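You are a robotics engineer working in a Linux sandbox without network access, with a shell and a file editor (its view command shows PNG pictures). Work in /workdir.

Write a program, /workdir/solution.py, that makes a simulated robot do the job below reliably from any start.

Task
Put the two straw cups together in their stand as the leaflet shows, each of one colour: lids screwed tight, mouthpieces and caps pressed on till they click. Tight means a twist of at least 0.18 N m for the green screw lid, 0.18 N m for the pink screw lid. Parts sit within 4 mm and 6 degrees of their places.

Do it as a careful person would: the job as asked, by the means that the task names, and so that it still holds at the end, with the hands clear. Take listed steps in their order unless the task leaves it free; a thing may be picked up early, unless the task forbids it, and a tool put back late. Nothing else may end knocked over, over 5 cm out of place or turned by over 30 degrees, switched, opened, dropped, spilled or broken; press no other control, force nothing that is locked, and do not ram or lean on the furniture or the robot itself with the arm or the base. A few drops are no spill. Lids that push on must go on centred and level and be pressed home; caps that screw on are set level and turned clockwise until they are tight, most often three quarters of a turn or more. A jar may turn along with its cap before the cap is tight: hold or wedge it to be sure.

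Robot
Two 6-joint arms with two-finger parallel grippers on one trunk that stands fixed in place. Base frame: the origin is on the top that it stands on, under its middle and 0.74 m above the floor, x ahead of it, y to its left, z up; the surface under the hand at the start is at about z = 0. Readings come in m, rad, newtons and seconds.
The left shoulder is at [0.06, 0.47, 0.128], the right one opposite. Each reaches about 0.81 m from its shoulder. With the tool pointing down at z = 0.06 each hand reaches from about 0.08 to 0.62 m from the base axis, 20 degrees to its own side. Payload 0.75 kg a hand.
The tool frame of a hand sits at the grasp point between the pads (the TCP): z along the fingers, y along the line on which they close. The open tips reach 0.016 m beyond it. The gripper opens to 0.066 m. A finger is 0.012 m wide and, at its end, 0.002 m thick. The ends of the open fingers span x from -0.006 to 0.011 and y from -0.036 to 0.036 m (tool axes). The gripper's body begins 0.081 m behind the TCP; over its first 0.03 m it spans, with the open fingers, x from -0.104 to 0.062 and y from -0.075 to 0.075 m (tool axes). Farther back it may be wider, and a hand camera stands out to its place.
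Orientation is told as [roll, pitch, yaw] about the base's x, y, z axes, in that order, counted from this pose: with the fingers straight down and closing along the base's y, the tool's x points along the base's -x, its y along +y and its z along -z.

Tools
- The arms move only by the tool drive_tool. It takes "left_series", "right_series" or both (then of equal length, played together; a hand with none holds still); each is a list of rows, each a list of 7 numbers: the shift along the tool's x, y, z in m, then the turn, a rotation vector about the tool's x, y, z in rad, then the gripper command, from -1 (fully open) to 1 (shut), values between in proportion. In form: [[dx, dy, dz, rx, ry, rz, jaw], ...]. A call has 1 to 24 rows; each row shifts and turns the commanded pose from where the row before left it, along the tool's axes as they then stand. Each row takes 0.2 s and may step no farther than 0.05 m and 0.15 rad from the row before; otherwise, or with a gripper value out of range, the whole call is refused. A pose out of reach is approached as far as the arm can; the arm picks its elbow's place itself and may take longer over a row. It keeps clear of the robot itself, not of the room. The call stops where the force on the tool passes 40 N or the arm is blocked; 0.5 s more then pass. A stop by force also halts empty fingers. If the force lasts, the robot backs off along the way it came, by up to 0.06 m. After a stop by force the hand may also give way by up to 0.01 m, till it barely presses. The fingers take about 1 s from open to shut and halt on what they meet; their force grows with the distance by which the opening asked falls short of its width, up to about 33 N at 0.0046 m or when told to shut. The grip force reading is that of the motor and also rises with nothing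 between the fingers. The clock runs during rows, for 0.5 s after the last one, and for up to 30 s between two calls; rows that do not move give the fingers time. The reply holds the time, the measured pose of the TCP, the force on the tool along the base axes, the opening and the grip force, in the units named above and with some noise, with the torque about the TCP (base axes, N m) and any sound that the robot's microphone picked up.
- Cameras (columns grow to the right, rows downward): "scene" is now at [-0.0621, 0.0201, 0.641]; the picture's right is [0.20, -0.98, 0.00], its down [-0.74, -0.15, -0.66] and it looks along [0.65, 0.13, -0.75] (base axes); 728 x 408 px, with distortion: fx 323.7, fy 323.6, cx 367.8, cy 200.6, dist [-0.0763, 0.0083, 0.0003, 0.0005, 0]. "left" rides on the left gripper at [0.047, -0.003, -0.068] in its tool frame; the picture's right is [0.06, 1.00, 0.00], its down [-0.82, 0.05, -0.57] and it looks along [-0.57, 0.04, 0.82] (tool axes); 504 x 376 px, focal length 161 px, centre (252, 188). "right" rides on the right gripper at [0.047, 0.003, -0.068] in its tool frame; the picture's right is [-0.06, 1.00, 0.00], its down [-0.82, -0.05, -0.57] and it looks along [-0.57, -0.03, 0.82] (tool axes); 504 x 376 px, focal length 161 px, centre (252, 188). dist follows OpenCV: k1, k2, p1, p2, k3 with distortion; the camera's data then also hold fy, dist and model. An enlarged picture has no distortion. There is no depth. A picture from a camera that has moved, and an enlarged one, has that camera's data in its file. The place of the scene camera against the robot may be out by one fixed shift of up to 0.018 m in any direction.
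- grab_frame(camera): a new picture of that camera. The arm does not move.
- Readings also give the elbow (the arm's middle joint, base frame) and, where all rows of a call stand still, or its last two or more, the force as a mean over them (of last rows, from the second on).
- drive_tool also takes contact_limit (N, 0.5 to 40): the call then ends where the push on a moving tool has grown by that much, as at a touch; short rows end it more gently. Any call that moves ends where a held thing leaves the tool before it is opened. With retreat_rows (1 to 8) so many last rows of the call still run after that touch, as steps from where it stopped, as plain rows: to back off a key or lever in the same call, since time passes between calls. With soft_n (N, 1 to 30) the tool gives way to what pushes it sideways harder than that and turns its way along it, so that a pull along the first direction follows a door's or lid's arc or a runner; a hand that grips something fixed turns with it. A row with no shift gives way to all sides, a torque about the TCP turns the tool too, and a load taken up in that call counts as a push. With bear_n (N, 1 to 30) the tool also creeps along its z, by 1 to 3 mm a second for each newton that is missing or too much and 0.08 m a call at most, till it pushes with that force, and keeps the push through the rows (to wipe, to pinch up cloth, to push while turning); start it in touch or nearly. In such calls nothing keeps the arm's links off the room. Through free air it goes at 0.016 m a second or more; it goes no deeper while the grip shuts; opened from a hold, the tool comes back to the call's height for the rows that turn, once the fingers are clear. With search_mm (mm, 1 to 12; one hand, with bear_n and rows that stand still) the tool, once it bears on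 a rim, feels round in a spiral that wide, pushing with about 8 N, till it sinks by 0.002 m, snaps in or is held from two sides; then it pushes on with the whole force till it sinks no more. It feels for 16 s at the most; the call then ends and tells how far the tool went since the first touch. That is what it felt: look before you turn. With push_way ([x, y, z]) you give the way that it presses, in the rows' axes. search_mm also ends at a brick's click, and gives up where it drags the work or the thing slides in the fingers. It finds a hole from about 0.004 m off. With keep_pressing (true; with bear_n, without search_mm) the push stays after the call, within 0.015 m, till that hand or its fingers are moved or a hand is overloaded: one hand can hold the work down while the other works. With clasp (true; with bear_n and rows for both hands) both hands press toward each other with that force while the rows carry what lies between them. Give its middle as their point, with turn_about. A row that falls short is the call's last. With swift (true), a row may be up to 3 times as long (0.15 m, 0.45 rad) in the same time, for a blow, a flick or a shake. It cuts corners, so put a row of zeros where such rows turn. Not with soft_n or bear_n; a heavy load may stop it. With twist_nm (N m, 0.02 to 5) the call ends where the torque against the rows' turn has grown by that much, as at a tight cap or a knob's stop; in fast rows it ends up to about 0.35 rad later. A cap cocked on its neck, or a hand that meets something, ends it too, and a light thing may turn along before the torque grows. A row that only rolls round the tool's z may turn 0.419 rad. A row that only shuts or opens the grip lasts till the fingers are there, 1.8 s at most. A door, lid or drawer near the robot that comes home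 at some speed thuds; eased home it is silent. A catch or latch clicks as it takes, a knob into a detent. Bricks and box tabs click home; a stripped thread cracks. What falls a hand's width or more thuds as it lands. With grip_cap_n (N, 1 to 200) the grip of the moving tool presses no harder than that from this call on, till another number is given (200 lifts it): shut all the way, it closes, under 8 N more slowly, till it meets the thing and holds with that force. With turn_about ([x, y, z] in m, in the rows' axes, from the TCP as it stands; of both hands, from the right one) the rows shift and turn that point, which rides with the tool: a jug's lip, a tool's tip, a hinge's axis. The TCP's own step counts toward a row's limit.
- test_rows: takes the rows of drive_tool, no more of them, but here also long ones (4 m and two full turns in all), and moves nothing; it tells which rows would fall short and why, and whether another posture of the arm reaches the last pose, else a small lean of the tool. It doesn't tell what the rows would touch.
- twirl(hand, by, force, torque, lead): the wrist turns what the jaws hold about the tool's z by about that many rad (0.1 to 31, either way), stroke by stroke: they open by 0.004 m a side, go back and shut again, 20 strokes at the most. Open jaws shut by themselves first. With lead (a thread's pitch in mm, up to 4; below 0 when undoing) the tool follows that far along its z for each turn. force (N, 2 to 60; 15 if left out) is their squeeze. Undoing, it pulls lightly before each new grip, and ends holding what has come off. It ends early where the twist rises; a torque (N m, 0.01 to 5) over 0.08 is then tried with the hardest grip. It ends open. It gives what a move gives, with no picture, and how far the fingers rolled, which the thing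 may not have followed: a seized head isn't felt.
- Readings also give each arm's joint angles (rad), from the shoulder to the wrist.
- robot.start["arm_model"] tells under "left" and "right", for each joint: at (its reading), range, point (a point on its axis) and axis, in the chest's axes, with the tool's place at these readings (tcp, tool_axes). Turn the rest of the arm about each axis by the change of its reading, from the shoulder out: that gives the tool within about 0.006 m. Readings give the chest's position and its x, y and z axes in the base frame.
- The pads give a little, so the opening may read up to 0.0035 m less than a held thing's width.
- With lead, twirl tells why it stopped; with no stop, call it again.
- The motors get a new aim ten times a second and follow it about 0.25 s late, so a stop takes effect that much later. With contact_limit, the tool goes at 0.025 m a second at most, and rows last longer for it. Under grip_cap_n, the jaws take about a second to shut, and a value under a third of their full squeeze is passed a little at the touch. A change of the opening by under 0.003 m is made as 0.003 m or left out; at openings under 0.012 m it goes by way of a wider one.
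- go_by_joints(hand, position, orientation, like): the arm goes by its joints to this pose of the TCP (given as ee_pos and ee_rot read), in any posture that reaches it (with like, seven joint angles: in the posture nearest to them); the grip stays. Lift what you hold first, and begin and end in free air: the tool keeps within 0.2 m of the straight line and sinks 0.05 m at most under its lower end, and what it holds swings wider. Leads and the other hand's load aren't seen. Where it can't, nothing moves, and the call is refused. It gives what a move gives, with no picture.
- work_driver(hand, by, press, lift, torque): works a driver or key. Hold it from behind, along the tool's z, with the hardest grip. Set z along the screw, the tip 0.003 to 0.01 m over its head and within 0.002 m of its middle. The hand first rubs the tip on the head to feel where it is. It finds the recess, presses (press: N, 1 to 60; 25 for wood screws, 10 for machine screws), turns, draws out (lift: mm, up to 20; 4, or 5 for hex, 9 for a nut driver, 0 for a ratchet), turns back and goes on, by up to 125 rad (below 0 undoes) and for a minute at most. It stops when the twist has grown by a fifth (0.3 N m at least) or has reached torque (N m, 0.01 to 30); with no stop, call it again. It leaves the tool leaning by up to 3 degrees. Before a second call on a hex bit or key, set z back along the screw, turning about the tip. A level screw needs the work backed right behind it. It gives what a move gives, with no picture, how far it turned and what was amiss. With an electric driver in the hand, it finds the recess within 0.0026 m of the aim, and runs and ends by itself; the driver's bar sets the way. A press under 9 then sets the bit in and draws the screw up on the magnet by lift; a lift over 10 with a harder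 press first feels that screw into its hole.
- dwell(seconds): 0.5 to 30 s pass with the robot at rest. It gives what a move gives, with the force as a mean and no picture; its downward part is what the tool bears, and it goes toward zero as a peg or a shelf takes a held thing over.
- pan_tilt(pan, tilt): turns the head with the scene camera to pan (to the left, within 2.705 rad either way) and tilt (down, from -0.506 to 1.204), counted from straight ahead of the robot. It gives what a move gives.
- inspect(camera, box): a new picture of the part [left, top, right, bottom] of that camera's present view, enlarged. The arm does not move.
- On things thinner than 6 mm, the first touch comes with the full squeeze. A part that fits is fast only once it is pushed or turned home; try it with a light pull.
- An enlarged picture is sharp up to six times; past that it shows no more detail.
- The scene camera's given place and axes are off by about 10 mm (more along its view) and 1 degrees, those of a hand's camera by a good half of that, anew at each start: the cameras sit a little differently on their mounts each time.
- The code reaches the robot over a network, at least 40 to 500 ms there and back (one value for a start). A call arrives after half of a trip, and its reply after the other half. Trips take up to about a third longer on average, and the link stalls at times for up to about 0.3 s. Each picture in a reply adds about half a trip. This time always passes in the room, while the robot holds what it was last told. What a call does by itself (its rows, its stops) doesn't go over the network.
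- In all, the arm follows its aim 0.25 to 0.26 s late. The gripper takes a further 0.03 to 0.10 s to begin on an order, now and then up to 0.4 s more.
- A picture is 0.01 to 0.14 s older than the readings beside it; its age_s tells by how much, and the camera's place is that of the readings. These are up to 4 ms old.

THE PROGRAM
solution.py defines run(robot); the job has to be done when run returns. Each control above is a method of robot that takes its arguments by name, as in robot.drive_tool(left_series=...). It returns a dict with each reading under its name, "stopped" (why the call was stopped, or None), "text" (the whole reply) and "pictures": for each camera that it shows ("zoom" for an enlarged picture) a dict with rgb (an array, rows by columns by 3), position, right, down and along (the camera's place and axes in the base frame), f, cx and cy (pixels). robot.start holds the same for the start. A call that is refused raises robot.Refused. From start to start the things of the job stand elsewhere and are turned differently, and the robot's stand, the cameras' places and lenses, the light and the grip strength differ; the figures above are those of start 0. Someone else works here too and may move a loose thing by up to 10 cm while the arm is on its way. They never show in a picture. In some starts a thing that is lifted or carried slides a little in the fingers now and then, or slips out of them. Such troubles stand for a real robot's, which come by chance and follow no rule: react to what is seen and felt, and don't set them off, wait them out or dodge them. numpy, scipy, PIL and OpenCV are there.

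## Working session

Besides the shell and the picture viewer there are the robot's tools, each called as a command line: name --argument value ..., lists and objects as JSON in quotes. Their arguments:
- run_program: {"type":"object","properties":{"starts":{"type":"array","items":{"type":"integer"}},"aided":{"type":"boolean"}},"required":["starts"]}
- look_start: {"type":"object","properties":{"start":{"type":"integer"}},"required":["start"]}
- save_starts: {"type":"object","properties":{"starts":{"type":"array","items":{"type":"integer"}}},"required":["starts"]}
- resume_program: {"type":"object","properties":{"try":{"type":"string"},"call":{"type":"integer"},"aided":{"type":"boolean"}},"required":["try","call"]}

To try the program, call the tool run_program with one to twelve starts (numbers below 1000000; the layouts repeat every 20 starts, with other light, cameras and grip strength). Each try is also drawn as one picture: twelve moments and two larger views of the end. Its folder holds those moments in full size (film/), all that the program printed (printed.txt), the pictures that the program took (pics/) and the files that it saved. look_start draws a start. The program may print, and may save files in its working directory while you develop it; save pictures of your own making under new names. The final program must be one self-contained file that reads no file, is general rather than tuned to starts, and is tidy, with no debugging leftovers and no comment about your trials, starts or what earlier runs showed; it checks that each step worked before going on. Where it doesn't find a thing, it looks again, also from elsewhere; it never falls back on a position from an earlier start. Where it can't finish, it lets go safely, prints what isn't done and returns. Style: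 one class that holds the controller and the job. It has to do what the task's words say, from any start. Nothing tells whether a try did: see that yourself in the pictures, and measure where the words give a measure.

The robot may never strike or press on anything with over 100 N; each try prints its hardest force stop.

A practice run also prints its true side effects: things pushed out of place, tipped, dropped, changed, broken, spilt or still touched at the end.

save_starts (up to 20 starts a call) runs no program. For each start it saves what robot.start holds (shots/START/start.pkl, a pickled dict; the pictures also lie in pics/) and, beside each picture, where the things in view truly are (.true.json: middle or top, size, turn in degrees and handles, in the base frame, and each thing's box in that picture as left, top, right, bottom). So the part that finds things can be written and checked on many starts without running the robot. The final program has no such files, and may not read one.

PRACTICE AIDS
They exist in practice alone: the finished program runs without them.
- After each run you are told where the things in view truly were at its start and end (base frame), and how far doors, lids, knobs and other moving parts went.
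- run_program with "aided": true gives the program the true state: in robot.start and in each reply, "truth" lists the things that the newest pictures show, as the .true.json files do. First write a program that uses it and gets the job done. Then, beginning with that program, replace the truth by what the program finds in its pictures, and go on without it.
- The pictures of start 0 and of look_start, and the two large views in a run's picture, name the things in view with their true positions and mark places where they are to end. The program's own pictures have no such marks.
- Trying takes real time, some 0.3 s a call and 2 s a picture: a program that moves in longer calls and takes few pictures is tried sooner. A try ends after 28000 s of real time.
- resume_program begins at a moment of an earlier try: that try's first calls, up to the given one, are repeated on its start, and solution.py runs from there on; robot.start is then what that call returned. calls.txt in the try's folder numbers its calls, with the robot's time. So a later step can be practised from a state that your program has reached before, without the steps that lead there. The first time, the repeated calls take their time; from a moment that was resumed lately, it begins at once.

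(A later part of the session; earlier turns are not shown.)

```bash
cd /workdir; cat src/g_job.py
```

```text
# ---------------------------------------------------------------------------- the job

TRIES = 12


class StrawCupJob:
    """The controller of both arms and the cameras, and the steps of the leaflet.

    A step that goes wrong raises RuntimeError; the part is then looked for and tried again.
    """

    def __init__(self, robot):
        self.robot = robot
        self.arms = [Record(side=side, sign=sign, shoulder=np.array([0.0598, 0.47 * sign, 0.128]), jaw=-1.0,
                            told_mount=pose(), load=None) for side, sign in SIDES.items()]
        self.parts = [Record(**vars(thing(f"{colour} {kind}", SHAPES[kind], None, colour)),
                             kind=kind, seated=False, done=False, tries=0, misses=[], ghosts=[], setback="not begun")
                      for kind in KINDS for colour in COLOURS]
        self.table = thing("table", TABLE, pose())
        self.head = self.board = self.stand = self.leaflet = None
        self.fixtures, self.room, self.frame = [], [], []
        self.random, self.clicked = np.random.default_rng(0), False
        for arm in self.arms:
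            use_model(arm, 0 * MODEL_SPREAD)
        self.read(robot.start)
        for arm in self.arms:
            arm.order = links(arm.reading)[2]
            arm.mount = arm.told_mount = inverse(arm.pose) @ camera_pose(robot.start["pictures"][arm.side])

    # ------------------------------------------------------------------------ what is where

    def located(self):
        return [part for part in self.parts if part.pose is not None]

    def other(self, arm):
        return without(self.arms, arm)[0]

    def obstacles(self, arm, *left_out):
        """What the arm keeps clear of; the fingertips may come closer to the table and the board."""
        floors = [placed(item, nudged(item.pose, -2 * MM * EZ)) for item in [self.table] + self.fixtures[:1]]
        return without(floors + self.room + self.frame + self.fixtures[1:] + self.located()
                       + arm_things(self.other(arm)), arm.load, *left_out)

    def named(self, colour, kind):
        return next(item for item in self.fixtures + self.parts if item.colour == colour and item.name.endswith(kind))

    def mate_of(self, part):
        return self.named(part.colour, JOINTS[part.kind].mate)

    def seat_of(self, part):
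        """The part's pose when assembled, turned as little as possible from its present one."""
        fitting, T = JOINTS[part.kind], part.pose
        R = swing(T[:3, 2], EZ) @ T[:3, :3]
        if part.kind == RING:
            R = self.board.pose[:3, :3] @ about(EZ, np.copysign(np.pi / 2, T[:3, 0] @ self.board.pose[:3, 1]))
        return pose(R, apply(self.mate_of(part).pose, EZ * fitting.mouth) + EZ * (fitting.height - fitting.mouth))

    def off_seat(self, part):
        """How far the part is beside and above its seat, and by what angle it is turned from it."""
        fitting = JOINTS[part.kind]
        meeting = pose(p=EZ * max(fitting.mouth - fitting.height - fitting.entry, 0))
        error = difference(part.pose @ meeting, self.seat_of(part) @ meeting)
        return Record(beside=norm(error[:2]), above=error[2], angle=norm(error[3:] * (1, 1, 0.4)),
                      meeting=meeting[:3, 3])

    def is_on_seat(self, part):
        """Whether the part sits on its mate; a push fit does so as soon as it has been entered."""
        off, fitting = self.off_seat(part), JOINTS[part.kind]
        angle, above = (15 * DEG, fitting.entry - 2.5 * MM) if part.kind in PUSH_FITS else (4 * DEG, 2.5 * MM)
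        return off.beside < 3 * MM and off.angle < angle and off.above < above

    def suppose_seated(self, part):
        """Has a lost part looked for on its mate first."""
        part.pose = pose()
        part.pose, part.seated = self.seat_of(part), True

    def lift_for(self, part):
        """How far the part has to be lifted to come free of whatever it may stand in."""
        return max(0.05, JOINTS[part.kind].rise * (tilt_of(part.pose) < 30 * DEG))

    # ------------------------------------------------------------------------ moving

    def read(self, reply):
        self.reply = reply
        self.clicked |= any(sound in str(reply.get("heard")) for sound in ("snap", "click"))
        for arm in self.arms:
            roll, pitch, yaw = reply[f"{arm.side}_ee_rot"]
            arm.reading = joints_for(pose(about(EZ, yaw) @ about(EY, pitch) @ about(EX, roll) @ DOWN,
                                          reply[f"{arm.side}_ee_pos"] - arm.shoulder))
            arm.q = arm.reading + arm.offsets
            arm.pose = arm.base @ links(arm.q)[2]
            gap, force = reply[f"{arm.side}_finger_gap"], reply[f"{arm.side}_contact_force"]
            arm.push, arm.shove, arm.squeeze = force[2], np.hypot(*force[:2]), reply[f"{arm.side}_grasp_force"]
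            arm.twist = -links(arm.reading)[2][:3, 2] @ reply[f"{arm.side}_torque"]
            if arm.load:
                arm.load.pose = arm.pose @ arm.hold
                arm.load.squash = np.clip(arm.load.squash + (arm.gap - gap) / arm.errand.grip.width, 0,
                                          14 * JOINTS[arm.load.kind].give)
            arm.gap = gap

    def play(self, arm, tools, **options):
        """Orders the tool through poses given from the shoulder, as the readings count them."""
        tools = np.array([*tools, tools[-1]])
        for chunk in np.array_split(tools, -(-len(tools) // 24)):
            rows = [[*map(float, np.r_[step[:3, 3], rotvec(step), arm.jaw])]
                    for step in inverse(np.array([arm.order, *chunk[:-1]])) @ chunk]
            pushed, shoved = arm.push, arm.shove
            try:
                self.read(self.robot.drive_tool(**{f"{arm.side}_series": rows}, **options))
            except self.robot.Refused as refusal:
                raise RuntimeError(f"the {arm.side} arm refused: {refusal}") from refusal
            arm.order = chunk[-1]
            gave_way = arm.push < min(pushed - 15, 12) and self.strain(arm) > 0.025
            stopped = self.reply["stopped"] or gave_way and f"the {arm.side} arm has given way"
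            if stopped:
                arm.order = links(arm.reading)[2]
            if arm.load and (arm.gap < 0.45 * arm.errand.grip.width or stopped and arm.squeeze < 2):
                self.lose(arm)
            if stopped and (arm.load or "left the tool" not in stopped):
                raise RuntimeError(stopped)
            if arm.shove > max(shoved + 2, 23):
                raise RuntimeError(f"the {arm.side} hand has met something")

    def lose(self, arm):
        part, arm.load = arm.load, None
        part.squash, part.carrier = 0, None
        if self.off_seat(part).beside < 0.04:
            self.suppose_seated(part)
        else:
            part.pose = None
        raise RuntimeError(f"the {part.name} has slipped out")

    def drive(self, arm, path, speed=1.0):
        """Drives along joint waypoints, taking up each joint's dead band where it turns round."""
        path = np.vstack([arm.q, path])
        tools = links(path)[2]
        strides = np.array([difference(a, b) for a, b in zip(tools[1:], tools)])
        marks = np.cumsum(np.r_[0, 1e-9 + np.max([norm(strides[:, :3]) / 0.036, norm(strides[:, 3:]) / 0.118,
                                                  np.abs(np.diff(path, axis=0)).max(1) / 0.2], 0)])
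        count = int(marks[-1] / speed + 2.5)
        pace = np.minimum(np.minimum(np.arange(count), np.arange(count)[::-1]) * 0.5 + 0.4, 1)
        aims = np.array([np.interp(np.cumsum(np.r_[0, pace]) / pace.sum() * marks[-1], marks, q) for q in path.T]).T
        orders, lead = [], np.clip(joints_for(arm.order) - arm.reading, -DEAD_BAND, DEAD_BAND)
        for before, aim in zip(np.vstack([aims[0], aims]), aims):
            lead = np.clip(lead + 5 * (aim - before), -DEAD_BAND, DEAD_BAND)
            orders.append(aim + lead - arm.offsets)
        self.play(arm, links(np.array(orders))[2])
        drift = difference(links(aims[-1] - arm.offsets)[2], links(arm.reading)[2])
        arm.order = nudged(arm.order, *(-0.3 * drift).reshape(2, 3))

    def slide(self, arm, target, speed=0.5):
        """Goes straight to a tool pose."""
        change = difference(target, arm.pose)
        shares = np.linspace(0, 1, 2 + int(norm(change[:3]) / 0.006 + norm(change[3:]) / 0.05))[1:]
        path = joints_for(inverse(arm.base) @ [nudged(arm.pose, *(change * s).reshape(2, 3)) for s in shares])
        if joint_room(path).min() < min(-0.09, joint_room(arm.q) - 0.01):
            raise RuntimeError(f"the {arm.side} arm can't reach that far")
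        self.drive(arm, path, speed)
        note("  slid", difference(target, arm.pose) / np.repeat([MM, DEG], 3))

    def creep(self, arm, step):
        """A small shift without any turn, which the arm follows best."""
        self.play(arm, [nudged(arm.order, step)])

    def strain(self, arm):
        """How far the ordered pose lies below the tool: the soft joints press in proportion."""
        return links(arm.reading)[2][2, 3] - arm.order[2, 3]

    def settle(self, arm, target):
        """Creeps till the readings put the pads at their target, but not on into what they touch."""
        for _ in range(7):
            error = apply(target, PAD) - apply(arm.pose, PAD)
            note("  settle", error / MM, arm.push)
            if arm.push > 9:
                error[2] = max(error[2], 0.5 * MM)
            if norm(error * (1, 1, 0.6)) < 0.9 * MM or self.strain(arm) > 11 * MM:
                break
            self.creep(arm, np.clip(error * (0.9, 0.9, 0.7), -3 * MM, 3 * MM))

    def set_gap(self, arm, gap, **options):
        arm.jaw = jaw_for(gap)
        self.play(arm, [arm.order] * 2, **options)

    def let_go(self, arm, gap):
        if arm.load:
            arm.load.squash, arm.load.carrier, arm.load = 0, None, None
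        self.set_gap(arm, gap)

    def back_off(self, arm):
        """Draws the fingers back and a little up, leaning the hand as far as the arm's reach demands."""
        axis = unit(np.cross(arm.pose[:3, 3] - arm.shoulder, EZ))
        targets = [nudged(arm.pose, EZ * 0.015 * np.sin(tilt_of(arm.pose)), axis * lean * DEG) @ pose(p=-EZ * BACK_OFF)
                   for lean in (0, 5, 10, 15, -8)]
        rooms = joint_room(joints_for(inverse(arm.base) @ targets))
        self.slide(arm, targets[np.argmax(np.minimum(rooms, min(joint_room(arm.q), 0) - 0.03))], 0.4)

    def go_to(self, arm, target):
        self.travel(arm, joints_for(inverse(arm.stand) @ target))

    def travel(self, arm, goal):
        """Goes to the joint angles through free air."""
        arm.base = arm.stand
        self.read(self.reply)
        path = free_path(arm, goal, self.obstacles(arm), self.random)
        if path is None:
            raise RuntimeError(f"no free way for the {arm.side} arm")
        self.drive(arm, path)

    def park(self, arm):
        goal = joints_for(pose(DOWN, (0.22, 0, 0.16)))
        if np.abs(goal - arm.q).max() > 0.1:
            self.travel(arm, goal)

    # ------------------------------------------------------------------------ looking

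    def enlarged(self, camera, corners):
        return self.robot.inspect(camera=camera, box=[int(round(c)) for c in corners])["pictures"]["zoom"]

    def overview(self):
        """One sharp picture of the whole work top."""
        told = self.robot.start["pictures"]["scene"]
        size, centre = np.array(told["rgb"].shape[1::-1]), np.array([told["cx"], told["cy"]])
        low, high = np.clip(centre + told["f"] * np.array([(-0.9, -0.36), (0.9, 0.62)]), 0, size)
        span = np.max((high - low) / size) * 0.56 * size
        picture = mosaic([self.enlarged("scene", (x, y, x + span[0], y + span[1]))
                          for x in (low[0], high[0] - span[0]) for y in (low[1], high[1] - span[1])])
        self.head = self.head or Record(pose=camera_pose(picture))
        return view_of(picture, self.head)

    def hand_view(self, arm):
        return view_of(self.robot.grab_frame(camera=arm.side)["pictures"][arm.side], arm, arm.mount)

    def close_view(self, arm, point, radius):
        """An enlarged picture round a point, by the arm's camera or, without an arm, the head's."""
        name, body, mount = (arm.side, arm, arm.mount) if arm else ("scene", self.head, pose())
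        told, local = self.robot.start["pictures"][name], apply(inverse(body.pose @ mount), point)
        depth, size = max(local[2], 0.03), np.array(told["rgb"].shape[1::-1])
        flat = local[:2] / depth
        flat *= np.polyval([*told.get("dist", (0, 0))[1::-1], 1], flat @ flat)
        half = np.clip(told["f"] * radius * norm(local) / depth ** 2, 34, size / 2)
        centre = np.clip((told["cx"], told["cy"]) + told["f"] * flat, half, size - half)
        return view_of(self.enlarged(name, np.r_[centre - half, centre + half]), body, mount)

    def measure(self, arm, views, part, prior, doubt, also_free=()):
        """Fits the hand and the part to the pictures; False if they don't show the part about there.

        prior is the information on the part's pose at a doubt of 1.
        """
        def fit_all(reaches):
            fit([(view, marks, self.robot_in(view) + [self.leaflet]) for view in views],
                [(arm, stiffness(1.2, 0.2)), (part, prior / doubt ** 2), *also_free], reaches)

        marks = self.fixtures + self.located()
        fit_all((22, 14, 8, 5, 4) if doubt > 1.5 else (9, 5, 4))
        if not borne_out(part, 0.78, 0.55):
            note("  WIDER", part.name, part.match.outline, part.match.outer, part.match.detail, part.match.inner)
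            trials = [part]
            for step in 7 * self.random.normal(size=(24, 7)) @ np.linalg.cholesky(inverse(prior)).T:
                trials.append(Record(**{**vars(part), "pose": nudged(part.pose, step[:3], step[3:6])}))
                fit([(view, trials[-1:], near_in(view, part, self.scenery(view, part))) for view in views],
                    [(trials[-1], prior / 25)], (30, 22, 14, 8, 5, 4))
            best = max(trials, key=lambda trial: trial.match.worth)
            part.pose, part.squash = best.pose, best.squash
            fit_all((9, 5, 4))
        arm.base = arm.pose @ inverse(links(arm.q)[2])
        if arm.load:
            arm.hold = inverse(arm.pose) @ arm.load.pose
        note("  measure", difference(arm.pose, arm.stand @ links(arm.q)[2]) / np.repeat([MM, DEG], 3), part.name, part.match.outline, part.match.outer, part.match.detail, part.match.inner, *[note("m", v, marks, self.robot_in(v)) or "" for v in views])
        return borne_out(part, 0.6, 0.4)

    def look_at_seat(self, arm, part, doubt):
        """Measures a part at its seat, and all that is under it, from the head and the hand."""
        point = (apply(self.mate_of(part).pose, EZ * JOINTS[part.kind].mouth) + middle_of(part)) / 2
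        views = [self.close_view(None, point, 0.075), self.close_view(arm, point, 0.07)]
        below = [(item, stiffness((0.4, 0.4, 0.05), (0.2, 0.2, 2)) if item.kind == CUP else stiffness(0.15, 0.1))
< truncated lines 276-537 >
...aise RuntimeError(f"the {part.name} isn't in the fingers as it should be")
        note("  in hand", difference(arm.hold @ arm.errand.grip.held.tool @ pose(p=PAD), pose(p=PAD)) / np.repeat([MM, DEG], 3), part.squash * 100.)

    # ------------------------------------------------------------------------ putting it on

    def deliver(self, arm):
        """Takes the held part to its seat if this grip allows that, else to a stopover."""
        self.look_at_load(arm)
        part, errand = arm.load, arm.errand
        holds = [Record(tool=inverse(arm.hold), gap=errand.grip.held.gap, skew=0)]
        cost, tools = self.ways_to_seat(part, holds, [arm])
        if np.isfinite(cost[0, 0]) and errand.stopover is None:
            self.go_to(arm, nudged(tools[0, 0], EZ * JOINTS[part.kind].rise))
            return self.insert(arm)
        for T in chain([] if errand.stopover is None else [errand.stopover], self.stopovers(part)):
            cost, tools = self.ways(part, nudged(T, EZ * 2 * MM), holds, [arm])
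            if np.isfinite(cost[0, 0]):
                return self.put_down(arm, nudged(tools[0, 0], -EZ * 2 * MM))
        return self.put_down(arm, errand.tool)

    def put_down(self, arm, tool):
        note("put down", arm.load.name, tool[:3, 3] / MM)
        self.go_to(arm, nudged(tool, EZ * 0.05))
        self.slide(arm, nudged(tool, EZ * 5 * MM), 0.3)
        self.settle(arm, tool)
        self.let_go(arm, arm.errand.grip.held.gap)
        self.back_off(arm)

    def hold_above_seat(self, arm, height):
        return nudged(self.seat_of(arm.load), EZ * height) @ inverse(arm.hold)

    def lower(self, arm, height, step):
        """Lowers the held part along its mate's axis to a height above its seat, or till it is held up."""
        part, heights = arm.load, [np.inf, np.inf]
        meeting = self.off_seat(part).meeting
        for _ in range(40):
            error = apply(self.seat_of(part), meeting) + EZ * height - apply(part.pose, meeting)
            heights.append(-error[2])
            is_pressed = self.strain(arm) > 10 * MM and (arm.push > 7 or part.kind not in PUSH_FITS)
            stalled = is_pressed and heights[-3] - heights[-1] < 0.6 * step
            note("  lower", error / MM, self.strain(arm) / MM, self.reply[f"{arm.side}_contact_force"])
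            if heights[-1] < 0.6 * MM or stalled or arm.push > 12 or self.strain(arm) > 17 * MM:
                break
            self.creep(arm, np.r_[0.8 * error[:2], -step * (norm(error[:2]) < 1.5 * MM)])

    def insert(self, arm):
        """Centres the held part just above its mate, lowers it on and lets go."""
        part, fitting = arm.load, JOINTS[arm.load.kind]
        inside = max(fitting.entry - 5 * MM, 0)
        off = self.look_at_seat(arm, part, 3)
        for _ in range(4):
            if off.angle > 10 * DEG:
                raise RuntimeError(f"the {part.name} has turned in the fingers")
            self.slide(arm, self.hold_above_seat(arm, fitting.entry + 12 * MM), 0.3)
            for height, step in ((fitting.entry + 3 * MM, 1.8 * MM), (inside, 1.2 * MM), (0, 2 * MM)):
                off = self.look_at_seat(arm, part, 1.5)
                if off.above > inside + 2.2 * MM and (step == 2 * MM or off.angle > 3 * DEG or off.beside > 4 * MM):
                    break
                self.lower(arm, height, step)
            else:
                self.relax(arm)
                self.let_go(arm, arm.errand.grip.held.gap)
                self.back_off(arm)
                return self.look_at_seat(arm, part, 2)
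        raise RuntimeError(f"the {part.name} doesn't go on")

    # ------------------------------------------------------------------------ making it fast

    def over(self, arm, part, lean, roll):
        """The tool pose that sets the fingertips on the part, leaning away from the shoulder."""
        height = BEARINGS[part.kind][0] * MM if part.kind in BEARINGS else part.shape.points[:, 2].max() + 0.01
        spot = np.r_[self.seat_of(part)[:2, 3], part.pose[2, 3] + height]
        x, y, _ = spot - arm.shoulder
        R = about(EZ, np.arctan2(y, x)) @ about(EY, -lean) @ DOWN @ about(EZ, roll)
        return pose(R, spot) @ pose(p=(-PAD[0] * (part.kind != LID), 0, -TIP))

    def come_over(self, part, roll):
        """Brings the nearer hand over the part, as upright as its reach allows; returns it and its lean."""
        arm = min(self.arms, key=lambda arm: norm(arm.shoulder - part.pose[:3, 3]))
        for lean in np.arange(0, 1 if part.kind == LID else 30, 4) * DEG:
            above = nudged(self.over(arm, part, lean, roll), EZ * 0.012)
            if joint_room(joints_for(inverse(arm.stand) @ above)) > 0.2:
                break
        self.park(self.other(arm))
        arm.jaw = jaw_for((BEARINGS[part.kind][1] + 8) * MM if part.kind in BEARINGS else WIDEST)
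        self.go_to(arm, self.over(arm, part, lean + 10 * DEG, roll) @ pose(p=-EZ * BACK_OFF))
        self.look_at_seat(arm, part, 2)
        return arm, lean

    def bear_on(self, arm, part, lean, roll):
        """Sets the fingertips gently on the part."""
        self.slide(arm, nudged(self.over(arm, part, lean, roll), EZ * 0.012), 0.3)
        self.look_at_seat(arm, part, 1.5)
        target = self.over(arm, part, lean, roll)
        self.settle(arm, nudged(target, EZ * 4 * MM))
        self.set_gap(arm, BEARINGS[part.kind][1] * MM, grip_cap_n=28)
        self.settle(arm, target)

    def press(self, arm, force, place):
        """Raises the downward push to so many newtons, or till something clicks, keeping the hand over its place."""
        for _ in range(24):
            if arm.push > force - 1 or self.clicked:
                break
            order = links(joints_for(arm.order) + np.clip(0.7 * (force - arm.push), 1, 4) * lead_for_push(arm.q))[2]
            self.play(arm, [nudged(order, (apply(place, PAD) - apply(arm.pose, PAD)) * (0.5, 0.5, 0))])
            note("  press", (apply(place, PAD) - apply(arm.pose, PAD)) / MM, self.reply[f"{arm.side}_contact_force"], arm.gap / MM)

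    def relax(self, arm):
        """Takes all strain off the joints, step by step so that the hand can't jump up."""
        slack, ceiling = difference(links(arm.reading)[2], arm.order), arm.pose[2, 3] + 5 * MM
        steps = 1 + int(norm(slack[:3]) / 0.012)
        for _ in range(steps):
            self.play(arm, [nudged(arm.order, *(slack * share / steps).reshape(2, 3)) for share in (0.5, 1)])
            if arm.pose[2, 3] > ceiling and arm.push < 5:
                arm.order = links(arm.reading)[2]
                break

    def roll(self, arm, angle, pitch=0.0):
        """Turns the hand clockwise, following a thread of that pitch."""
        angles = np.linspace(0, angle, 2 + int(abs(angle) / 0.3))[1:]
        self.play(arm, [nudged(arm.order @ pose(about(EZ, a)), -EZ * pitch * a / 2 / np.pi) for a in angles])
        note("  roll", arm.q[5], arm.twist, arm.push)

    def look_at_handles(self, colour):
        """Finds how the cup has turned with its ring; returns the clockwise turn that sets the handles straight."""
        ring = self.named(colour, RING)
        view = self.close_view(None, middle_of(ring), 0.08)
        trials = [placed(ring, nudged(ring.pose, turn=EZ * angle * DEG)) for angle in range(0, 180, 10)]
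        for trial in trials:
            fit([(view, [trial], self.scenery(view, ring))], [(trial, stiffness(0.3, (0.2, 0.2, 6)))], (14, 6, 4))
        best = max(trials, key=lambda trial: (trial.match.outline - 0.6) * trial.match.outer)
        if best.match.outline < 0.5:
            raise RuntimeError(f"the {colour} handles aren't where they should be")
        ring.pose = best.pose
        note("  handles", difference(ring.pose, self.seat_of(ring))[5] / DEG, [round((t.match.outline - 0.6) * t.match.outer) for t in trials])
        return difference(ring.pose, self.seat_of(ring))[5]

    def tighten(self, arm):
        """Turns on in small steps, pressing so that the cup doesn't turn along; True once the lid is tight."""
        place, force, twists = arm.pose, 22, [0, 0, 0, arm.twist]
        for _ in range(80):
            if max(np.mean(twists[-count:]) - TWIST_NOISE / count for count in (1, 2, 4)) >= TIGHT:
                return True
            if arm.q[5] > JOINT_HIGH[5] - 0.1:
                break
            force = force if twists[-1] < 0.12 else np.clip(force + 0.7, 25, 31)
            with suppress(RuntimeError):  # a stop by force only eases the push
                self.press(arm, force, place)
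                self.roll(arm, 0.08 if twists[-1] < 0.12 else 0.04)
                twists.append(arm.twist)
        return False

    def straighten(self, arm, colour):
        """Turns the cup, which the hand holds from above, till its handles lie along the stand."""
        for _ in range(4):
            askew = self.look_at_handles(colour)
            if abs(askew) < 1.2 * DEG:
                break
            self.roll(arm, askew - np.pi * np.sign(askew) * (abs(arm.q[5] + askew) > JOINT_HIGH[5]))

    def screw_on(self, lid):
        """Runs the lid down its thread in strokes, tightens it, and turns the cup till the handles are straight."""
        first, last = JOINT_LOW[5] + 0.1, JOINT_HIGH[5] - 0.05
        arm, lean = self.come_over(lid, first)
        loose = THREAD * np.clip(1.25 + self.off_seat(lid).above / JOINTS[LID].travel, 0, 1)
        for _ in range(4):
            self.bear_on(arm, lid, lean, first)
            self.set_gap(arm, 0)
            self.press(arm, 11, arm.pose)
            stroke = min(loose, last - first)
            self.roll(arm, stroke, PITCH)
            loose, lid.pose = loose - stroke, nudged(lid.pose, -EZ * PITCH * stroke / 2 / np.pi)
            is_tight = self.tighten(arm)
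            self.relax(arm)
            if is_tight:
                break
            self.set_gap(arm, BEARINGS[LID][1] * MM)
            self.slide(arm, nudged(arm.pose, EZ * 0.012), 0.3)
            self.roll(arm, first - arm.q[5])
            self.look_at_handles(lid.colour)
        else:
            raise RuntimeError(f"the {lid.name} doesn't get tight")
        self.straighten(arm, lid.colour)
        self.set_gap(arm, BEARINGS[LID][1] * MM)
        self.back_off(arm)
        if self.look_at_seat(arm, lid, 2).above > 1.5 * MM - JOINTS[LID].travel:
            raise RuntimeError(f"the {lid.name} hasn't gone down its thread")

    def press_home(self, part):
        arm, lean = self.come_over(part, 0)
        self.bear_on(arm, part, lean, 0)
        self.press(arm, 33, self.over(arm, part, lean, 0))
        self.relax(arm)
        self.set_gap(arm, 0.024)
        self.back_off(arm)
        travel = JOINTS[part.kind].travel
        if not self.clicked and self.look_at_seat(arm, part, 3).above > -0.7 * travel:
            raise RuntimeError(f"the {part.name} hasn't clicked")
        part.pose = nudged(self.seat_of(part), -EZ * travel)

    def finish(self, cap):
        """Turns the finished cup back by its cap if the pressing has left its handles askew."""
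        if abs(self.look_at_handles(cap.colour)) > 2.5 * DEG:
            arm, lean = self.come_over(cap, 0)
            self.set_gap(arm, 0.06)
            target = self.over(arm, cap, lean, 0) @ pose(p=EZ * 0.028)
            self.slide(arm, target, 0.3)
            self.settle(arm, target)
            self.set_gap(arm, 0, grip_cap_n=JOINTS[CAP].squeeze)
            self.straighten(arm, cap.colour)
            self.set_gap(arm, 0.06)
            self.back_off(arm)
            self.look_at_seat(arm, cap, 2)

    # ------------------------------------------------------------------------ the steps

    def prepare(self):
        for arm in self.arms:
            self.park(arm)
        self.take_stock(self.find_workplace(), self.parts)
        for arm in self.arms:
            self.learn_arm(arm)

    def advance(self, part):
        """One go at a part: finds it, puts it on and makes it fast."""
        holder = next((arm for arm in self.arms if arm.load), None)
        if holder:
            self.deliver(holder)
        elif part.seated:
            self.come_over(part, 0)
        else:
            self.survey()
            if part.pose is None:
                self.search(part)
            self.deliver(self.fetch(part))
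        if part.seated:
            checkpoint(self)
            if part.kind == LID:
                self.screw_on(part)
            elif part.kind in PUSH_FITS and not self.clicked:
                self.press_home(part)
            if part.kind == CAP:
                self.finish(part)
            part.done, self.clicked = True, False
            part.carrier = None if part.kind == CUP else self.named(part.colour, CUP)

    def recover(self, arm):
        """Brings a hand back into free air after a setback; a part that is on its mate stays there."""
        part, is_caught = arm.load, arm.shove > 20
        if is_caught:
            self.relax(arm)
        if part and not self.is_on_seat(part):
            arm.errand.failures += 1
            off, rise = self.off_seat(part), JOINTS[part.kind].rise
            if off.beside < 0.03 and off.above < rise - 0.01:
                self.slide(arm, nudged(arm.pose, EZ * (rise - off.above)), 0.3)
            if arm.errand.failures > 2:
                self.put_down(arm, nudged(arm.errand.tool, EZ * 2 * MM))
        elif part or is_caught or room_around(arm, arm.q[None], arm.gap, self.obstacles(arm))[0] < 0.015:
            self.relax(arm)
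            self.let_go(arm, arm.gap + 0.016)
            if part:
                part.seated = True
            self.back_off(arm)

    def next_part(self):
        """The first part in the leaflet's order that isn't done, unless its cup has been given up."""
        given_up = {part.colour for part in self.parts if not part.done and part.tries >= TRIES}
        return next((part for part in self.parts if not part.done and part.colour not in given_up), None)

    def assemble(self):
        while part := self.next_part():
            checkpoint(self)
            part.tries += 1
            try:
                self.advance(part)
            except Exception as setback:
                note("TROUBLE", setback)
                part.setback = setback
                for arm in self.arms:
                    with suppress(RuntimeError):
                        self.recover(arm)

    def run(self):
        try:
            self.prepare()
            self.assemble()
        except Exception as setback:
            print(f"Can't go on: {setback}.")
        for arm in self.arms:
            with suppress(RuntimeError):
                if arm.load:
                    self.put_down(arm, arm.errand.tool)
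                self.park(arm)
        for part in self.parts:
            if not part.done:
                print(f"Not done: the {part.name} ({part.setback}).")


def run(robot):
    StrawCupJob(robot).run()
```

```bash
cd /workdir; sed -n 270,545p src/g_job.py
```

```text
    def look_at_seat(self, arm, part, doubt):
        """Measures a part at its seat, and all that is under it, from the head and the hand."""
        point = (apply(self.mate_of(part).pose, EZ * JOINTS[part.kind].mouth) + middle_of(part)) / 2
        views = [self.close_view(None, point, 0.075), self.close_view(arm, point, 0.07)]
        below = [(item, stiffness((0.4, 0.4, 0.05), (0.2, 0.2, 2)) if item.kind == CUP else stiffness(0.15, 0.1))
                 for item in self.parts if item.done and item.colour == part.colour]
        below.append((self.stand, stiffness((0.2, 0.2, 0.001), (0.001, 0.001, 0.1))))
        is_held = part is arm.load
        seen = self.measure(arm, views, part, pinched(part) if is_held else stiffness(1, 1.5), doubt, below)
        if not seen or part.match.count < 15 or self.off_seat(part).above < -JOINTS[part.kind].travel - 3 * MM:
            part.pose, part.seated = part.pose if is_held else None, False
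            raise RuntimeError(f"the {part.name} isn't where it should be")
        note("  off", part.name, (apply(part.pose, self.off_seat(part).meeting) - apply(self.seat_of(part), self.off_seat(part).meeting)) / MM, self.off_seat(part).angle / DEG, part.squash * 100., "mate", (self.mate_of(part).pose[:3, 3] - self.board.pose[:3, 3]) / MM, tilt_of(self.mate_of(part).pose) / DEG)
        part.seated = not is_held and self.is_on_seat(part)
        if not is_held and not part.seated:
            raise RuntimeError(f"the {part.name} doesn't sit right")
        return self.off_seat(part)

    def find_workplace(self):
        for pan, tilt in ((0.05, 1.0), (0.3, 0.9), (-0.25, 0.9)):
            self.read(self.robot.pan_tilt(pan=pan, tilt=tilt))
            self.robot.dwell(seconds=1)
            self.head = None
            view = self.overview()
            T, colours = find_stand(view)
            if T is None:
                continue
            self.board = Record(pose=T)
            self.fixtures = fixtures_on(self.board, colours)
            fit([(view, self.fixtures, [])],
                [(self.head, stiffness(12, 1.2)), (self.board, stiffness((30, 30, 0.01), (0.001, 0.001, 4)))],
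                (24, 16, 10, 6, 4, 3), 9)
            if self.fixtures[0].match.share > 0.5:
                self.stand = self.fixtures[1]
                for colour in COLOURS:
                    self.named(colour, "socket").carrier = self.stand
                self.leaflet = thing("leaflet", LEAFLET, find_leaflet(view, self.board))
                feet = [pose(p=arm.shoulder * (1, 1, 0)) for arm in self.arms]
                self.frame = [thing("mast", MAST, pose())] + [thing("foot", ARM_FOOT, T) for T in feet]
                self.room = [self.leaflet, thing("walls", WALLS, self.board.pose)]
                self.room += [thing("guard", FOOT_GUARD, T) for T in feet]
                return view
        raise RuntimeError("the stand is nowhere to be seen")

    def robot_in(self, view):
        return self.frame + [item for arm in self.arms
                             for item in (finger_things(arm) if view.body is arm else arm_things(arm))]

    def scenery(self, view, *left_out):
        return without(self.fixtures + self.located() + self.robot_in(view), *left_out)

    def still_there(self, view, part):
        """Whether the picture agrees with the part's place as far as it shows it; forgets a wrong place."""
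        if part.pose is None:
            return False
        guess = placed(part, part.pose)
        known = near_in(view, guess, self.scenery(view, part))
        fit([(view, [guess], known)], [(guess, lying(guess, 0.2))], (6, 3), 5)
        judge(view, guess, evidence(view, part.colour, known))
        if guess.sure:
            part.pose = guess.pose
        elif guess.missed > max(0.15, 0.5 * guess.seen):
            part.pose = None
            return False
        return guess.sure or guess.seen + guess.missed < 0.3 or guess.missed < 0.06 and borne_out(guess, 0.95, 0.6)

    def find(self, view, parts):
        """Placed copies of those parts of one colour that the picture shows, but for known illusions."""
        supports = [self.table, thing("bed", BED, self.board.pose)] + self.fixtures
        supports += [part for part in self.parts if part.done]
        found = locate(view, parts, self.scenery(view, *parts), supports, self.leaflet) if parts else []
        return [g for g in found if g.sure or all(norm(middle_of(g) - spot) > 0.02 for spot in g.ghosts)]

    def take_stock(self, view, parts):
        """Finds loose parts in a picture, the plainest first."""
        for colour in COLOURS:
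            sought = {part.name: part for part in parts if part.colour == colour and not self.still_there(view, part)}
            while found := self.find(view, list(sought.values())):
                for guess in [g for g in found if g.sure] or [max(found, key=lambda g: g.worth / g.area)]:
                    sought.pop(guess.name).pose = guess.pose
                    note("found", guess.name, middle_of(guess) / MM, tilt_of(guess.pose) / DEG, guess.sure, guess.seen, guess.missed, guess.match.outline)
        note("stock", view, self.fixtures + self.located(), self.robot_in(view))

    def sighting(self, arm, reach):
        """Joint readings, the hand camera's true pose and its weights."""
        view, marks = self.hand_view(arm), self.fixtures + self.located()
        shift = best_shift(view, marks, finger_things(arm), reach)
        spot, eye = project(view, self.board.pose[:3, 3])[0].clip(80, 300), pose(p=eye_of(view)[:3, 3])
        arm.pose = eye @ pose(swing(rays(view, spot + shift), rays(view, spot))) @ inverse(eye) @ arm.pose
        doubt = fit([(view, marks, self.robot_in(view))], [(arm, stiffness(20, 4))], (16, 12, 8, 5, 3), 8)
        if sum(m.match.count for m in marks) <= 0.5 * sum(m.match.outer + m.match.inner for m in marks):
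            raise RuntimeError("the picture is unclear")
        doubt += inverse(stiffness(0.5, 0.12))
        return arm.reading, eye_of(view), inverse(np.linalg.cholesky(doubt[:6, :6]))

    def learn_arm(self, arm):
        """Looks at the work from several postures to learn where the hand and its camera truly are."""
        sightings = []
        for q in viewing_postures(arm, self.board.pose[:3, 3], self.obstacles(arm), self.random):
            with suppress(RuntimeError):
                self.travel(arm, q)
                sightings.append(self.sighting(arm, 36 if len(sightings) < 3 else 15))
                calibrate(arm, sightings)
            self.read(self.reply)
        note("model", arm.model[:18] / np.r_[[MM] * 3, [DEG] * 3, [MM] * 3, [DEG] * 9], calibrate(arm, sightings))
        self.park(arm)
        if len(sightings) < 4:
            raise RuntimeError(f"the {arm.side} hand's camera doesn't show the work")

    def loose_parts(self):
        return [part for part in self.parts if not part.seated and not part.carrier]

    def survey(self):
        """Looks at the whole top: whether the stand has shifted, and where the loose parts are."""
        for arm in self.arms:
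            self.park(arm)
        view = self.overview()
        stacked = [self.stand] + [self.named(colour, "socket") for colour in COLOURS] + [
            part for part in self.parts if part.seated]
        body = Record(pose=self.stand.pose)
        copies = [Record(**{**vars(item), "carrier": body}) for item in stacked]
        fit([(view, copies, self.scenery(view, *stacked))], [(body, stiffness((5, 5, 1e-3), (1e-3, 1e-3, 2)))],
            (22, 14, 8, 4, 3))
        note("  stand", difference(body.pose, self.stand.pose) / np.repeat([MM, DEG], 3))
        if norm(difference(body.pose, self.stand.pose) * (1, 1, 0, 0, 0, 0.07)) > 1.5 * MM:
            for item, copy in zip(stacked, copies):
                item.pose = copy.pose
        self.take_stock(view, self.loose_parts())

    def search(self, part):
        """Looks for a part with the hands' cameras, outward and then back toward the shoulders."""
        for radius, roll, lean in ((0.22, 0, 0), (0.58, 2.7, 0.3)):
            for arm in self.arms:
                for waist in np.array([-110, -75, -50, -25, 10, 55]) * DEG * arm.sign:
                    q = joints_for(pose(about(EZ, waist)) @ pose(about(EY, -lean) @ DOWN @ about(EZ, roll * arm.sign),
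                                                                 (radius, 0, 0.11)))
                    if part.pose is None and room_around(arm, q[None], arm.gap, self.obstacles(arm))[0] > 0.025:
                        self.travel(arm, q)
                        self.take_stock(self.hand_view(arm), [item for item in self.parts if item.pose is None])
                self.park(arm)
        if part.pose is None:
            part.ghosts = []
            self.suppose_seated(part)
            raise RuntimeError(f"the {part.name} is nowhere to be seen")

    # ------------------------------------------------------------------------ fetching a part

    def ways(self, part, T, grips, arms, rise=0.05, **options):
        """Costs and tool poses, by arm and grip, for handling the part at pose T."""
        _, distinct, index = np.unique([id(grip) for grip in grips], return_index=True, return_inverse=True)
        costs, tools = zip(*(approaches(arm, part.kind, T, [grips[k] for k in distinct], self.obstacles(arm, part),
                                        rise, **options) for arm in arms))
        return np.array(costs)[:, index], np.array(tools)[:, index]

    def ways_to_seat(self, part, holds, arms, slack=0.0):
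        return self.ways(part, self.seat_of(part), holds, arms, JOINTS[part.kind].rise, eye=self.head.pose[:3, 3],
                         slack=slack)

    def stopovers(self, part):
        """Poses in which the part can be left on a free spot, to be taken anew."""
        x, y = np.mgrid[0.1:0.33:0.015, -0.3:0.31:0.02].reshape(2, -1)
        inside = np.min((0.135, 0.36) - np.abs(apply(inverse(self.board.pose), np.c_[x, y, 0 * x])[:, :2]), 1)
        spots, radius = np.c_[x, y, 9 * MM * (inside > 0)], part.shape.radius
        space = clearance(spots + EZ * 0.01, 0, without(self.frame + self.fixtures[1:] + self.located(), part), 0.1)
        worth = np.where((np.abs(inside) > 0.7 * radius) & (space > radius), space - 0.1 * np.abs(y), -np.inf)
        for _ in range(3):
            if np.isfinite(worth.max()):
                spot = spots[worth.argmax()]
                worth[norm(spots - spot) < 0.12] = -np.inf
                yield from (nudged(T, spot) for T in resting_poses(part.kind, STOPOVER_TILTS[part.kind])[::4])

    def plan(self, part, aside=False, margin=MARGIN):
        """The arm, the grip and the tool pose for taking the part, and a stopover if it needs one."""
        grips = grips_for(part.kind)
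        own, holds = np.array([grip.cost for grip in grips]), [grip.held for grip in grips]
        taking, tools = self.ways(part, part.pose, grips, self.arms, self.lift_for(part), margin=margin)
        taking += [1.5 * part.misses.count(grip.width) for grip in grips]
        taking += own + self.random.uniform(0, 0.3 * max(part.tries - 2, 0), taking.shape)
        seating, _ = self.ways_to_seat(part, holds, self.arms, 0.1)
        best, stopover = taking + (np.inf if aside else seating), None
        for T in self.stopovers(part):
            if best.min() <= taking.min() + (5 if stopover is None else 7):
                break
            there, _ = self.ways(part, T, holds, self.arms)
            total = taking + there + min((own + there + seating).min(), 30 + 10 * tilt_of(T)) + 3
            if total.min() < best.min():
                best, stopover = total, T
        if np.isinf(best.min()):
            return None
        a, g = np.unravel_index(best.argmin(), best.shape)
        note("plan", part.name, self.arms[a].side, best.min(), own[g], taking[a, g], seating[a, g], "tilt", 180 - tilt_of(tools[a, g]) / DEG, 180 - tilt_of(holds[g].tool) / DEG, "" if stopover is None else ("STOPOVER", stopover[:3, 3], tilt_of(stopover) / DEG), grips[g].width / MM, grips[g].gap / MM, grips[g].skew)
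        return Record(part=part, arm=self.arms[a], grip=grips[g], tool=tools[a, g], stopover=stopover, failures=0)

    def choose_errand(self, part):
        """A way to take the part or, where another one is in the way, that one."""
        nearby = [item for item in without(self.loose_parts(), part) if item.pose is not None
                  and norm(middle_of(item) - middle_of(part)) < item.shape.radius + part.shape.radius + 0.02]
        for margin in (MARGIN, 0, -MARGIN):
            for item in [part] + sorted(nearby, key=lambda item: norm(middle_of(item) - middle_of(part))):
                if errand := self.plan(item, item is not part, margin):
                    return errand
        part.pose = None
        raise RuntimeError(f"no hand can get at the {part.name}")

    def fetch(self, part):
        """Picks up the part, or what is in its way; returns the arm that holds it."""
        for _ in range(3):
            errand = self.choose_errand(part)
            if self.aim(errand):
                return self.pick(errand)
            self.park(errand.arm)
        raise RuntimeError(f"the {part.name} keeps moving")

    def look_at_loose(self, arm, part):
        """Measures a loose part from the head and the hand; where it fits badly, it is sought anew."""
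        spot = middle_of(part)
        views = [self.close_view(None, spot, part.shape.radius + 0.03), self.hand_view(arm)]
        self.measure(arm, views, part, lying(part, 1.5), 1.5)
        for rival in [] if borne_out(part, 0.95, 0.7) else self.find(views[1], [part]):
            fit([(view, [rival], self.scenery(view, part)) for view in views], [(rival, lying(rival, 1.5))])
            note("  rival", middle_of(rival) / MM, tilt_of(rival.pose) / DEG, rival.match.worth, part.match.worth)
            if rival.match.worth > part.match.worth + 5:
                part.pose, part.match = rival.pose, rival.match
        if not borne_out(part, 0.72, 0.2):
            part.pose = None
            part.ghosts.append(spot)
            raise RuntimeError(f"the {part.name} is gone")

    def aim(self, errand):
        """Brings the open hand before the part and corrects the errand's tool pose; False if the part has moved."""
        part, arm, before = errand.part, errand.arm, errand.part.pose
        arm.jaw = jaw_for(errand.grip.gap)
        self.go_to(arm, errand.tool @ pose(p=-EZ * BACK_OFF))
        self.look_at_loose(arm, part)
        tool = spun_like(part, before) @ inverse(before) @ errand.tool
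        moved = difference(tool, errand.tool)
        planned, room = room_around(arm, joints_for(inverse(arm.base) @ [errand.tool, tool]), errand.grip.gap,
                                    self.obstacles(arm, part))
        note("  pick moved", moved / np.repeat([MM, DEG], 3), planned / MM, room / MM)
        errand.tool = tool
        return norm(moved[:3]) < 9 * MM and norm(moved[3:]) < 12 * DEG and room > min(planned - 1.5 * MM, MARGIN)

    def pick(self, errand):
        part, arm, grip = errand.part, errand.arm, errand.grip
        for back, speed in ((0.02, 0.5), (0.005, 0.25)):
            target = errand.tool @ pose(p=-EZ * back)
            self.slide(arm, target, speed)
            if (inverse(arm.pose) @ target)[2, 3] > 9 * MM:
                part.misses.append(grip.width)
                raise RuntimeError(f"something is in the way to the {part.name}")
        self.settle(arm, nudged(errand.tool, EZ * MM))
        self.set_gap(arm, 0, grip_cap_n=JOINTS[part.kind].squeeze)
        note("  gripped", arm.gap / MM, grip.width / MM, arm.squeeze)
        part.misses.append(grip.width)
        if not 0.5 * grip.width < arm.gap < grip.width + 3 * MM:
            raise RuntimeError(f"the fingers missed the {part.name}")
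        arm.load, arm.hold, arm.errand, part.carrier = part, inverse(grip.held.tool), errand, arm
        part.squash = np.clip(1 - (arm.gap + 1.3 * MM) / grip.width, 0, 14 * JOINTS[part.kind].give)
        self.slide(arm, nudged(arm.pose, EZ * self.lift_for(part)), 0.4)
        part.misses.pop()
        return arm

    def look_at_load(self, arm):
        part = arm.load
        view = self.close_view(arm, middle_of(part), part.shape.radius + 0.025)
        if not self.measure(arm, [view], part, pinched(part), 3):
            raise RuntimeError(f"the {part.name} isn't in the fingers as it should be")
        note("  in hand", difference(arm.hold @ arm.errand.grip.held.tool @ pose(p=PAD), pose(p=PAD)) / np.repeat([MM, DEG], 3), part.squash * 100.)

    # ------------------------------------------------------------------------ putting it on

    def deliver(self, arm):
        """Takes the held part to its seat if this grip allows that, else to a stopover."""
        self.look_at_load(arm)
        part, errand = arm.load, arm.errand
```

```bash
cd /workdir; sed -n 255,410p runs/042_start307/calls.txt | cut -c1-150; ls runs/042_start307/pics | tr '\n' ' ' | cut -c1-3000
```

```text
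255 340.3 s inspect
256 341.6 s drive_tool
257 342.6 s drive_tool
258 343.6 s drive_tool
259 344.8 s drive_tool
260 345.8 s drive_tool
261 346.9 s drive_tool
262 347.9 s drive_tool
263 348.9 s drive_tool
264 350.1 s drive_tool
265 351.6 s drive_tool
266 353.8 s drive_tool
267 353.9 s inspect
268 354.1 s inspect
269 358.5 s drive_tool
270 358.6 s inspect
271 358.8 s inspect
272 359.0 s inspect
273 359.2 s inspect
274 364.9 s drive_tool
275 365.0 s inspect
276 365.2 s grab_frame
277 367.0 s drive_tool
278 368.8 s drive_tool
279 369.9 s drive_tool
280 372.1 s drive_tool
281 374.9 s drive_tool
282 375.0 s inspect
283 378.0 s drive_tool
284 378.1 s inspect
285 378.3 s inspect
286 381.5 s drive_tool
287 381.6 s inspect
288 381.8 s inspect
289 383.0 s drive_tool
290 384.1 s drive_tool
291 385.1 s drive_tool
292 386.1 s drive_tool
293 387.1 s drive_tool
294 387.2 s inspect
295 387.4 s inspect
296 388.7 s drive_tool
297 389.7 s drive_tool
298 390.7 s drive_tool
299 391.8 s drive_tool
300 392.8 s drive_tool
301 393.8 s drive_tool
302 394.8 s drive_tool
303 394.9 s inspect
304 395.1 s inspect
305 396.4 s drive_tool
306 397.4 s drive_tool
307 398.6 s drive_tool
308 400.5 s drive_tool
309 402.7 s drive_tool
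310 402.8 s inspect
311 403.0 s inspect
312 407.6 s drive_tool
313 407.7 s inspect
314 407.9 s inspect
315 408.1 s inspect
316 408.3 s inspect
317 412.7 s drive_tool
318 416.3 s drive_tool
319 416.4 s inspect
320 416.6 s grab_frame
321 418.7 s drive_tool
322 420.5 s drive_tool
323 421.5 s drive_tool
324 423.7 s drive_tool
325 425.8 s drive_tool
326 425.9 s inspect
327 431.2 s drive_tool
328 431.3 s inspect
329 431.5 s inspect
330 433.3 s inspect
331 438.4 s drive_tool
332 438.5 s inspect
333 438.7 s inspect
334 442.1 s drive_tool
335 442.2 s inspect
336 442.4 s inspect
337 447.2 s drive_tool
338 447.3 s inspect
339 449.7 s drive_tool
340 449.8 s inspect
341 450.0 s inspect
342 453.4 s drive_tool
343 453.5 s inspect
344 453.7 s inspect
345 458.5 s drive_tool
346 461.8 s drive_tool
347 465.0 s drive_tool
348 467.2 s drive_tool
349 468.3 s drive_tool
350 469.3 s drive_tool
351 470.3 s drive_tool
352 471.4 s drive_tool
353 472.4 s drive_tool
354 473.4 s drive_tool
355 474.4 s drive_tool
356 475.8 s drive_tool
357 478.1 s drive_tool
358 481.7 s drive_tool
359 485.4 s drive_tool
360 485.5 s inspect
361 485.7 s inspect
362 485.8 s inspect
363 486.0 s inspect
364 490.1 s drive_tool
365 493.6 s drive_tool
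366 493.7 s inspect
367 493.9 s grab_frame
368 498.6 s drive_tool
369 502.0 s drive_tool
370 506.0 s drive_tool
371 506.1 s inspect
372 506.3 s grab_frame
373 508.4 s drive_tool
374 510.2 s drive_tool
375 511.2 s drive_tool
376 513.4 s drive_tool
377 515.5 s drive_tool
378 515.6 s inspect
379 521.0 s drive_tool
380 521.1 s inspect
381 521.3 s inspect
382 524.6 s drive_tool
383 524.8 s inspect
384 524.9 s inspect
385 529.5 s drive_tool
386 529.6 s inspect
387 531.6 s drive_tool
388 531.8 s inspect
389 532.0 s inspect
390 535.3 s drive_tool
391 535.4 s inspect
392 535.6 s inspect
393 540.4 s drive_tool
394 540.5 s inspect
395 542.8 s drive_tool
396 542.9 s inspect
397 543.0 s inspect
398 550.3 s drive_tool
399 552.5 s drive_tool
400 553.6 s drive_tool
401 554.6 s drive_tool
402 555.6 s drive_tool
403 557.0 s drive_tool
404 559.3 s drive_tool
405 562.9 s drive_tool
406 563.0 s inspect
407 563.2 s inspect
408 563.4 s inspect
409 563.6 s inspect
410 571.4 s drive_tool
000_left.json 000_left.png 000_right.json 000_right.png 000_scene.json 000_scene.png 006_zoom.json 006_zoom.png 007_zoom.json 007_zoom.png 008_zoom.json 008_zoom.png 009_zoom.json 009_zoom.png 012_left.json 012_left.png 014_left.json 014_left.png 017_left.json 017_left.png 019_left.json 019_left.png 022_left.json 022_left.png 024_left.json 024_left.png 030_left.json 030_left.png 032_left.json 032_left.png 035_left.json 035_left.png 040_right.json 040_right.png 043_right.json 043_right.png 047_right.json 047_right.png 049_right.json 049_right.png 052_right.json 052_right.png 054_right.json 054_right.png 058_right.json 058_right.png 061_right.json 061_right.png 063_right.json 063_right.png 067_zoom.json 067_zoom.png 068_zoom.json 068_zoom.png 069_zoom.json 069_zoom.png 070_zoom.json 070_zoom.png 073_zoom.json 073_zoom.png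 074_left.json 074_left.png 083_zoom.json 083_zoom.png 084_zoom.json 084_zoom.png 086_zoom.json 086_zoom.png 087_zoom.json 087_zoom.png 089_zoom.json 089_zoom.png 090_left.json 090_left.png 102_zoom.json 102_zoom.png 104_zoom.json 104_zoom.png 105_zoom.json 105_zoom.png 108_zoom.json 108_zoom.png 109_zoom.json 109_zoom.png 114_zoom.json 114_zoom.png 115_zoom.json 115_zoom.png 125_zoom.json 125_zoom.png 126_zoom.json 126_zoom.png 143_zoom.json 143_zoom.png 144_zoom.json 144_zoom.png 146_zoom.json 146_zoom.png 147_zoom.json 147_zoom.png 148_zoom.json 148_zoom.png 149_zoom.json 149_zoom.png 151_zoom.json 151_zoom.png 152_right.json 152_right.png 159_zoom.json 159_zoom.png 161_zoom.json 161_zoom.png 162_zoom.json 162_zoom.png 165_zoom.json 165_zoom.png 166_zoom.json 166_zoom.png 174_zoom.json 174_zoom.png 175_zoom.json 175_zoom.png 182_zoom.json 182_zoom.png 183_zoom.json 183_zoom.png 196_zoom.json 196_zoom.png 197_zoom.json 197_zoom.png 199_zoom.json 199_zoom.png 200_zoom.json 200_zoom.png 201_zoom.json 201_zoom.png 202_zoom.json 202_zoom.png 204_zoom.json 204_zoom.png 205_left.json 205_left.png 212_zoom.json 212_zoom.png 214_zoom.json 214_zoom.png 215_zoom.json 215_zoom.png 218_zoom.json 218_zoom.png 219_zoom.json 219_zoom.png 225_zoom.json 225_zoom.png 226_zoom.json 226_zoom.png 233_zoom.json 233_zoom.png 234_zoom.json 234_zoom.png 247_zoom.json 247_zoom.png 248_zoom.json 248_zoom.png 251_zoom.json 251_zoom.png 252_zoom.json 252_zoom.png 253_zoom.json 253_zoom.png 254_zoom.json 254_zoom.png 256_zoom.json 256_zoom.png 257_right.json 257_right.png 264_zoom.json 264_zoom.png 267_zoom.json 267_zoom.png 268_zoom.json 268_zoom.png 270_zoom.json 270_zoom.png 271_zoom.json 271_zoom.png 278_zoom.json 278_zoom.png 279_zoom.json 279_zoom.png 286_zoom.json 286_zoom.png 287_zoom.json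 287_zoom.png 300_zoom.json 300_zoom.png 301_zoom.json 301_zoom.png 303_zoom.json 303_zoom.png 304_zoom.json 304_zoom.png 305_zoom.json 305_zoom.png 306_zoom.json 306_zoom.png 309_zoom.json 309_zoom.png 310_right.json 310_right.png 316_zoom.json 316_zoom.png 318_zoom.json 318_zoom.png 319_zoom.json 319_zoom.png 321_zoom.json 321_zoom.png 322_zoom.json 322_zoom.png 32
```

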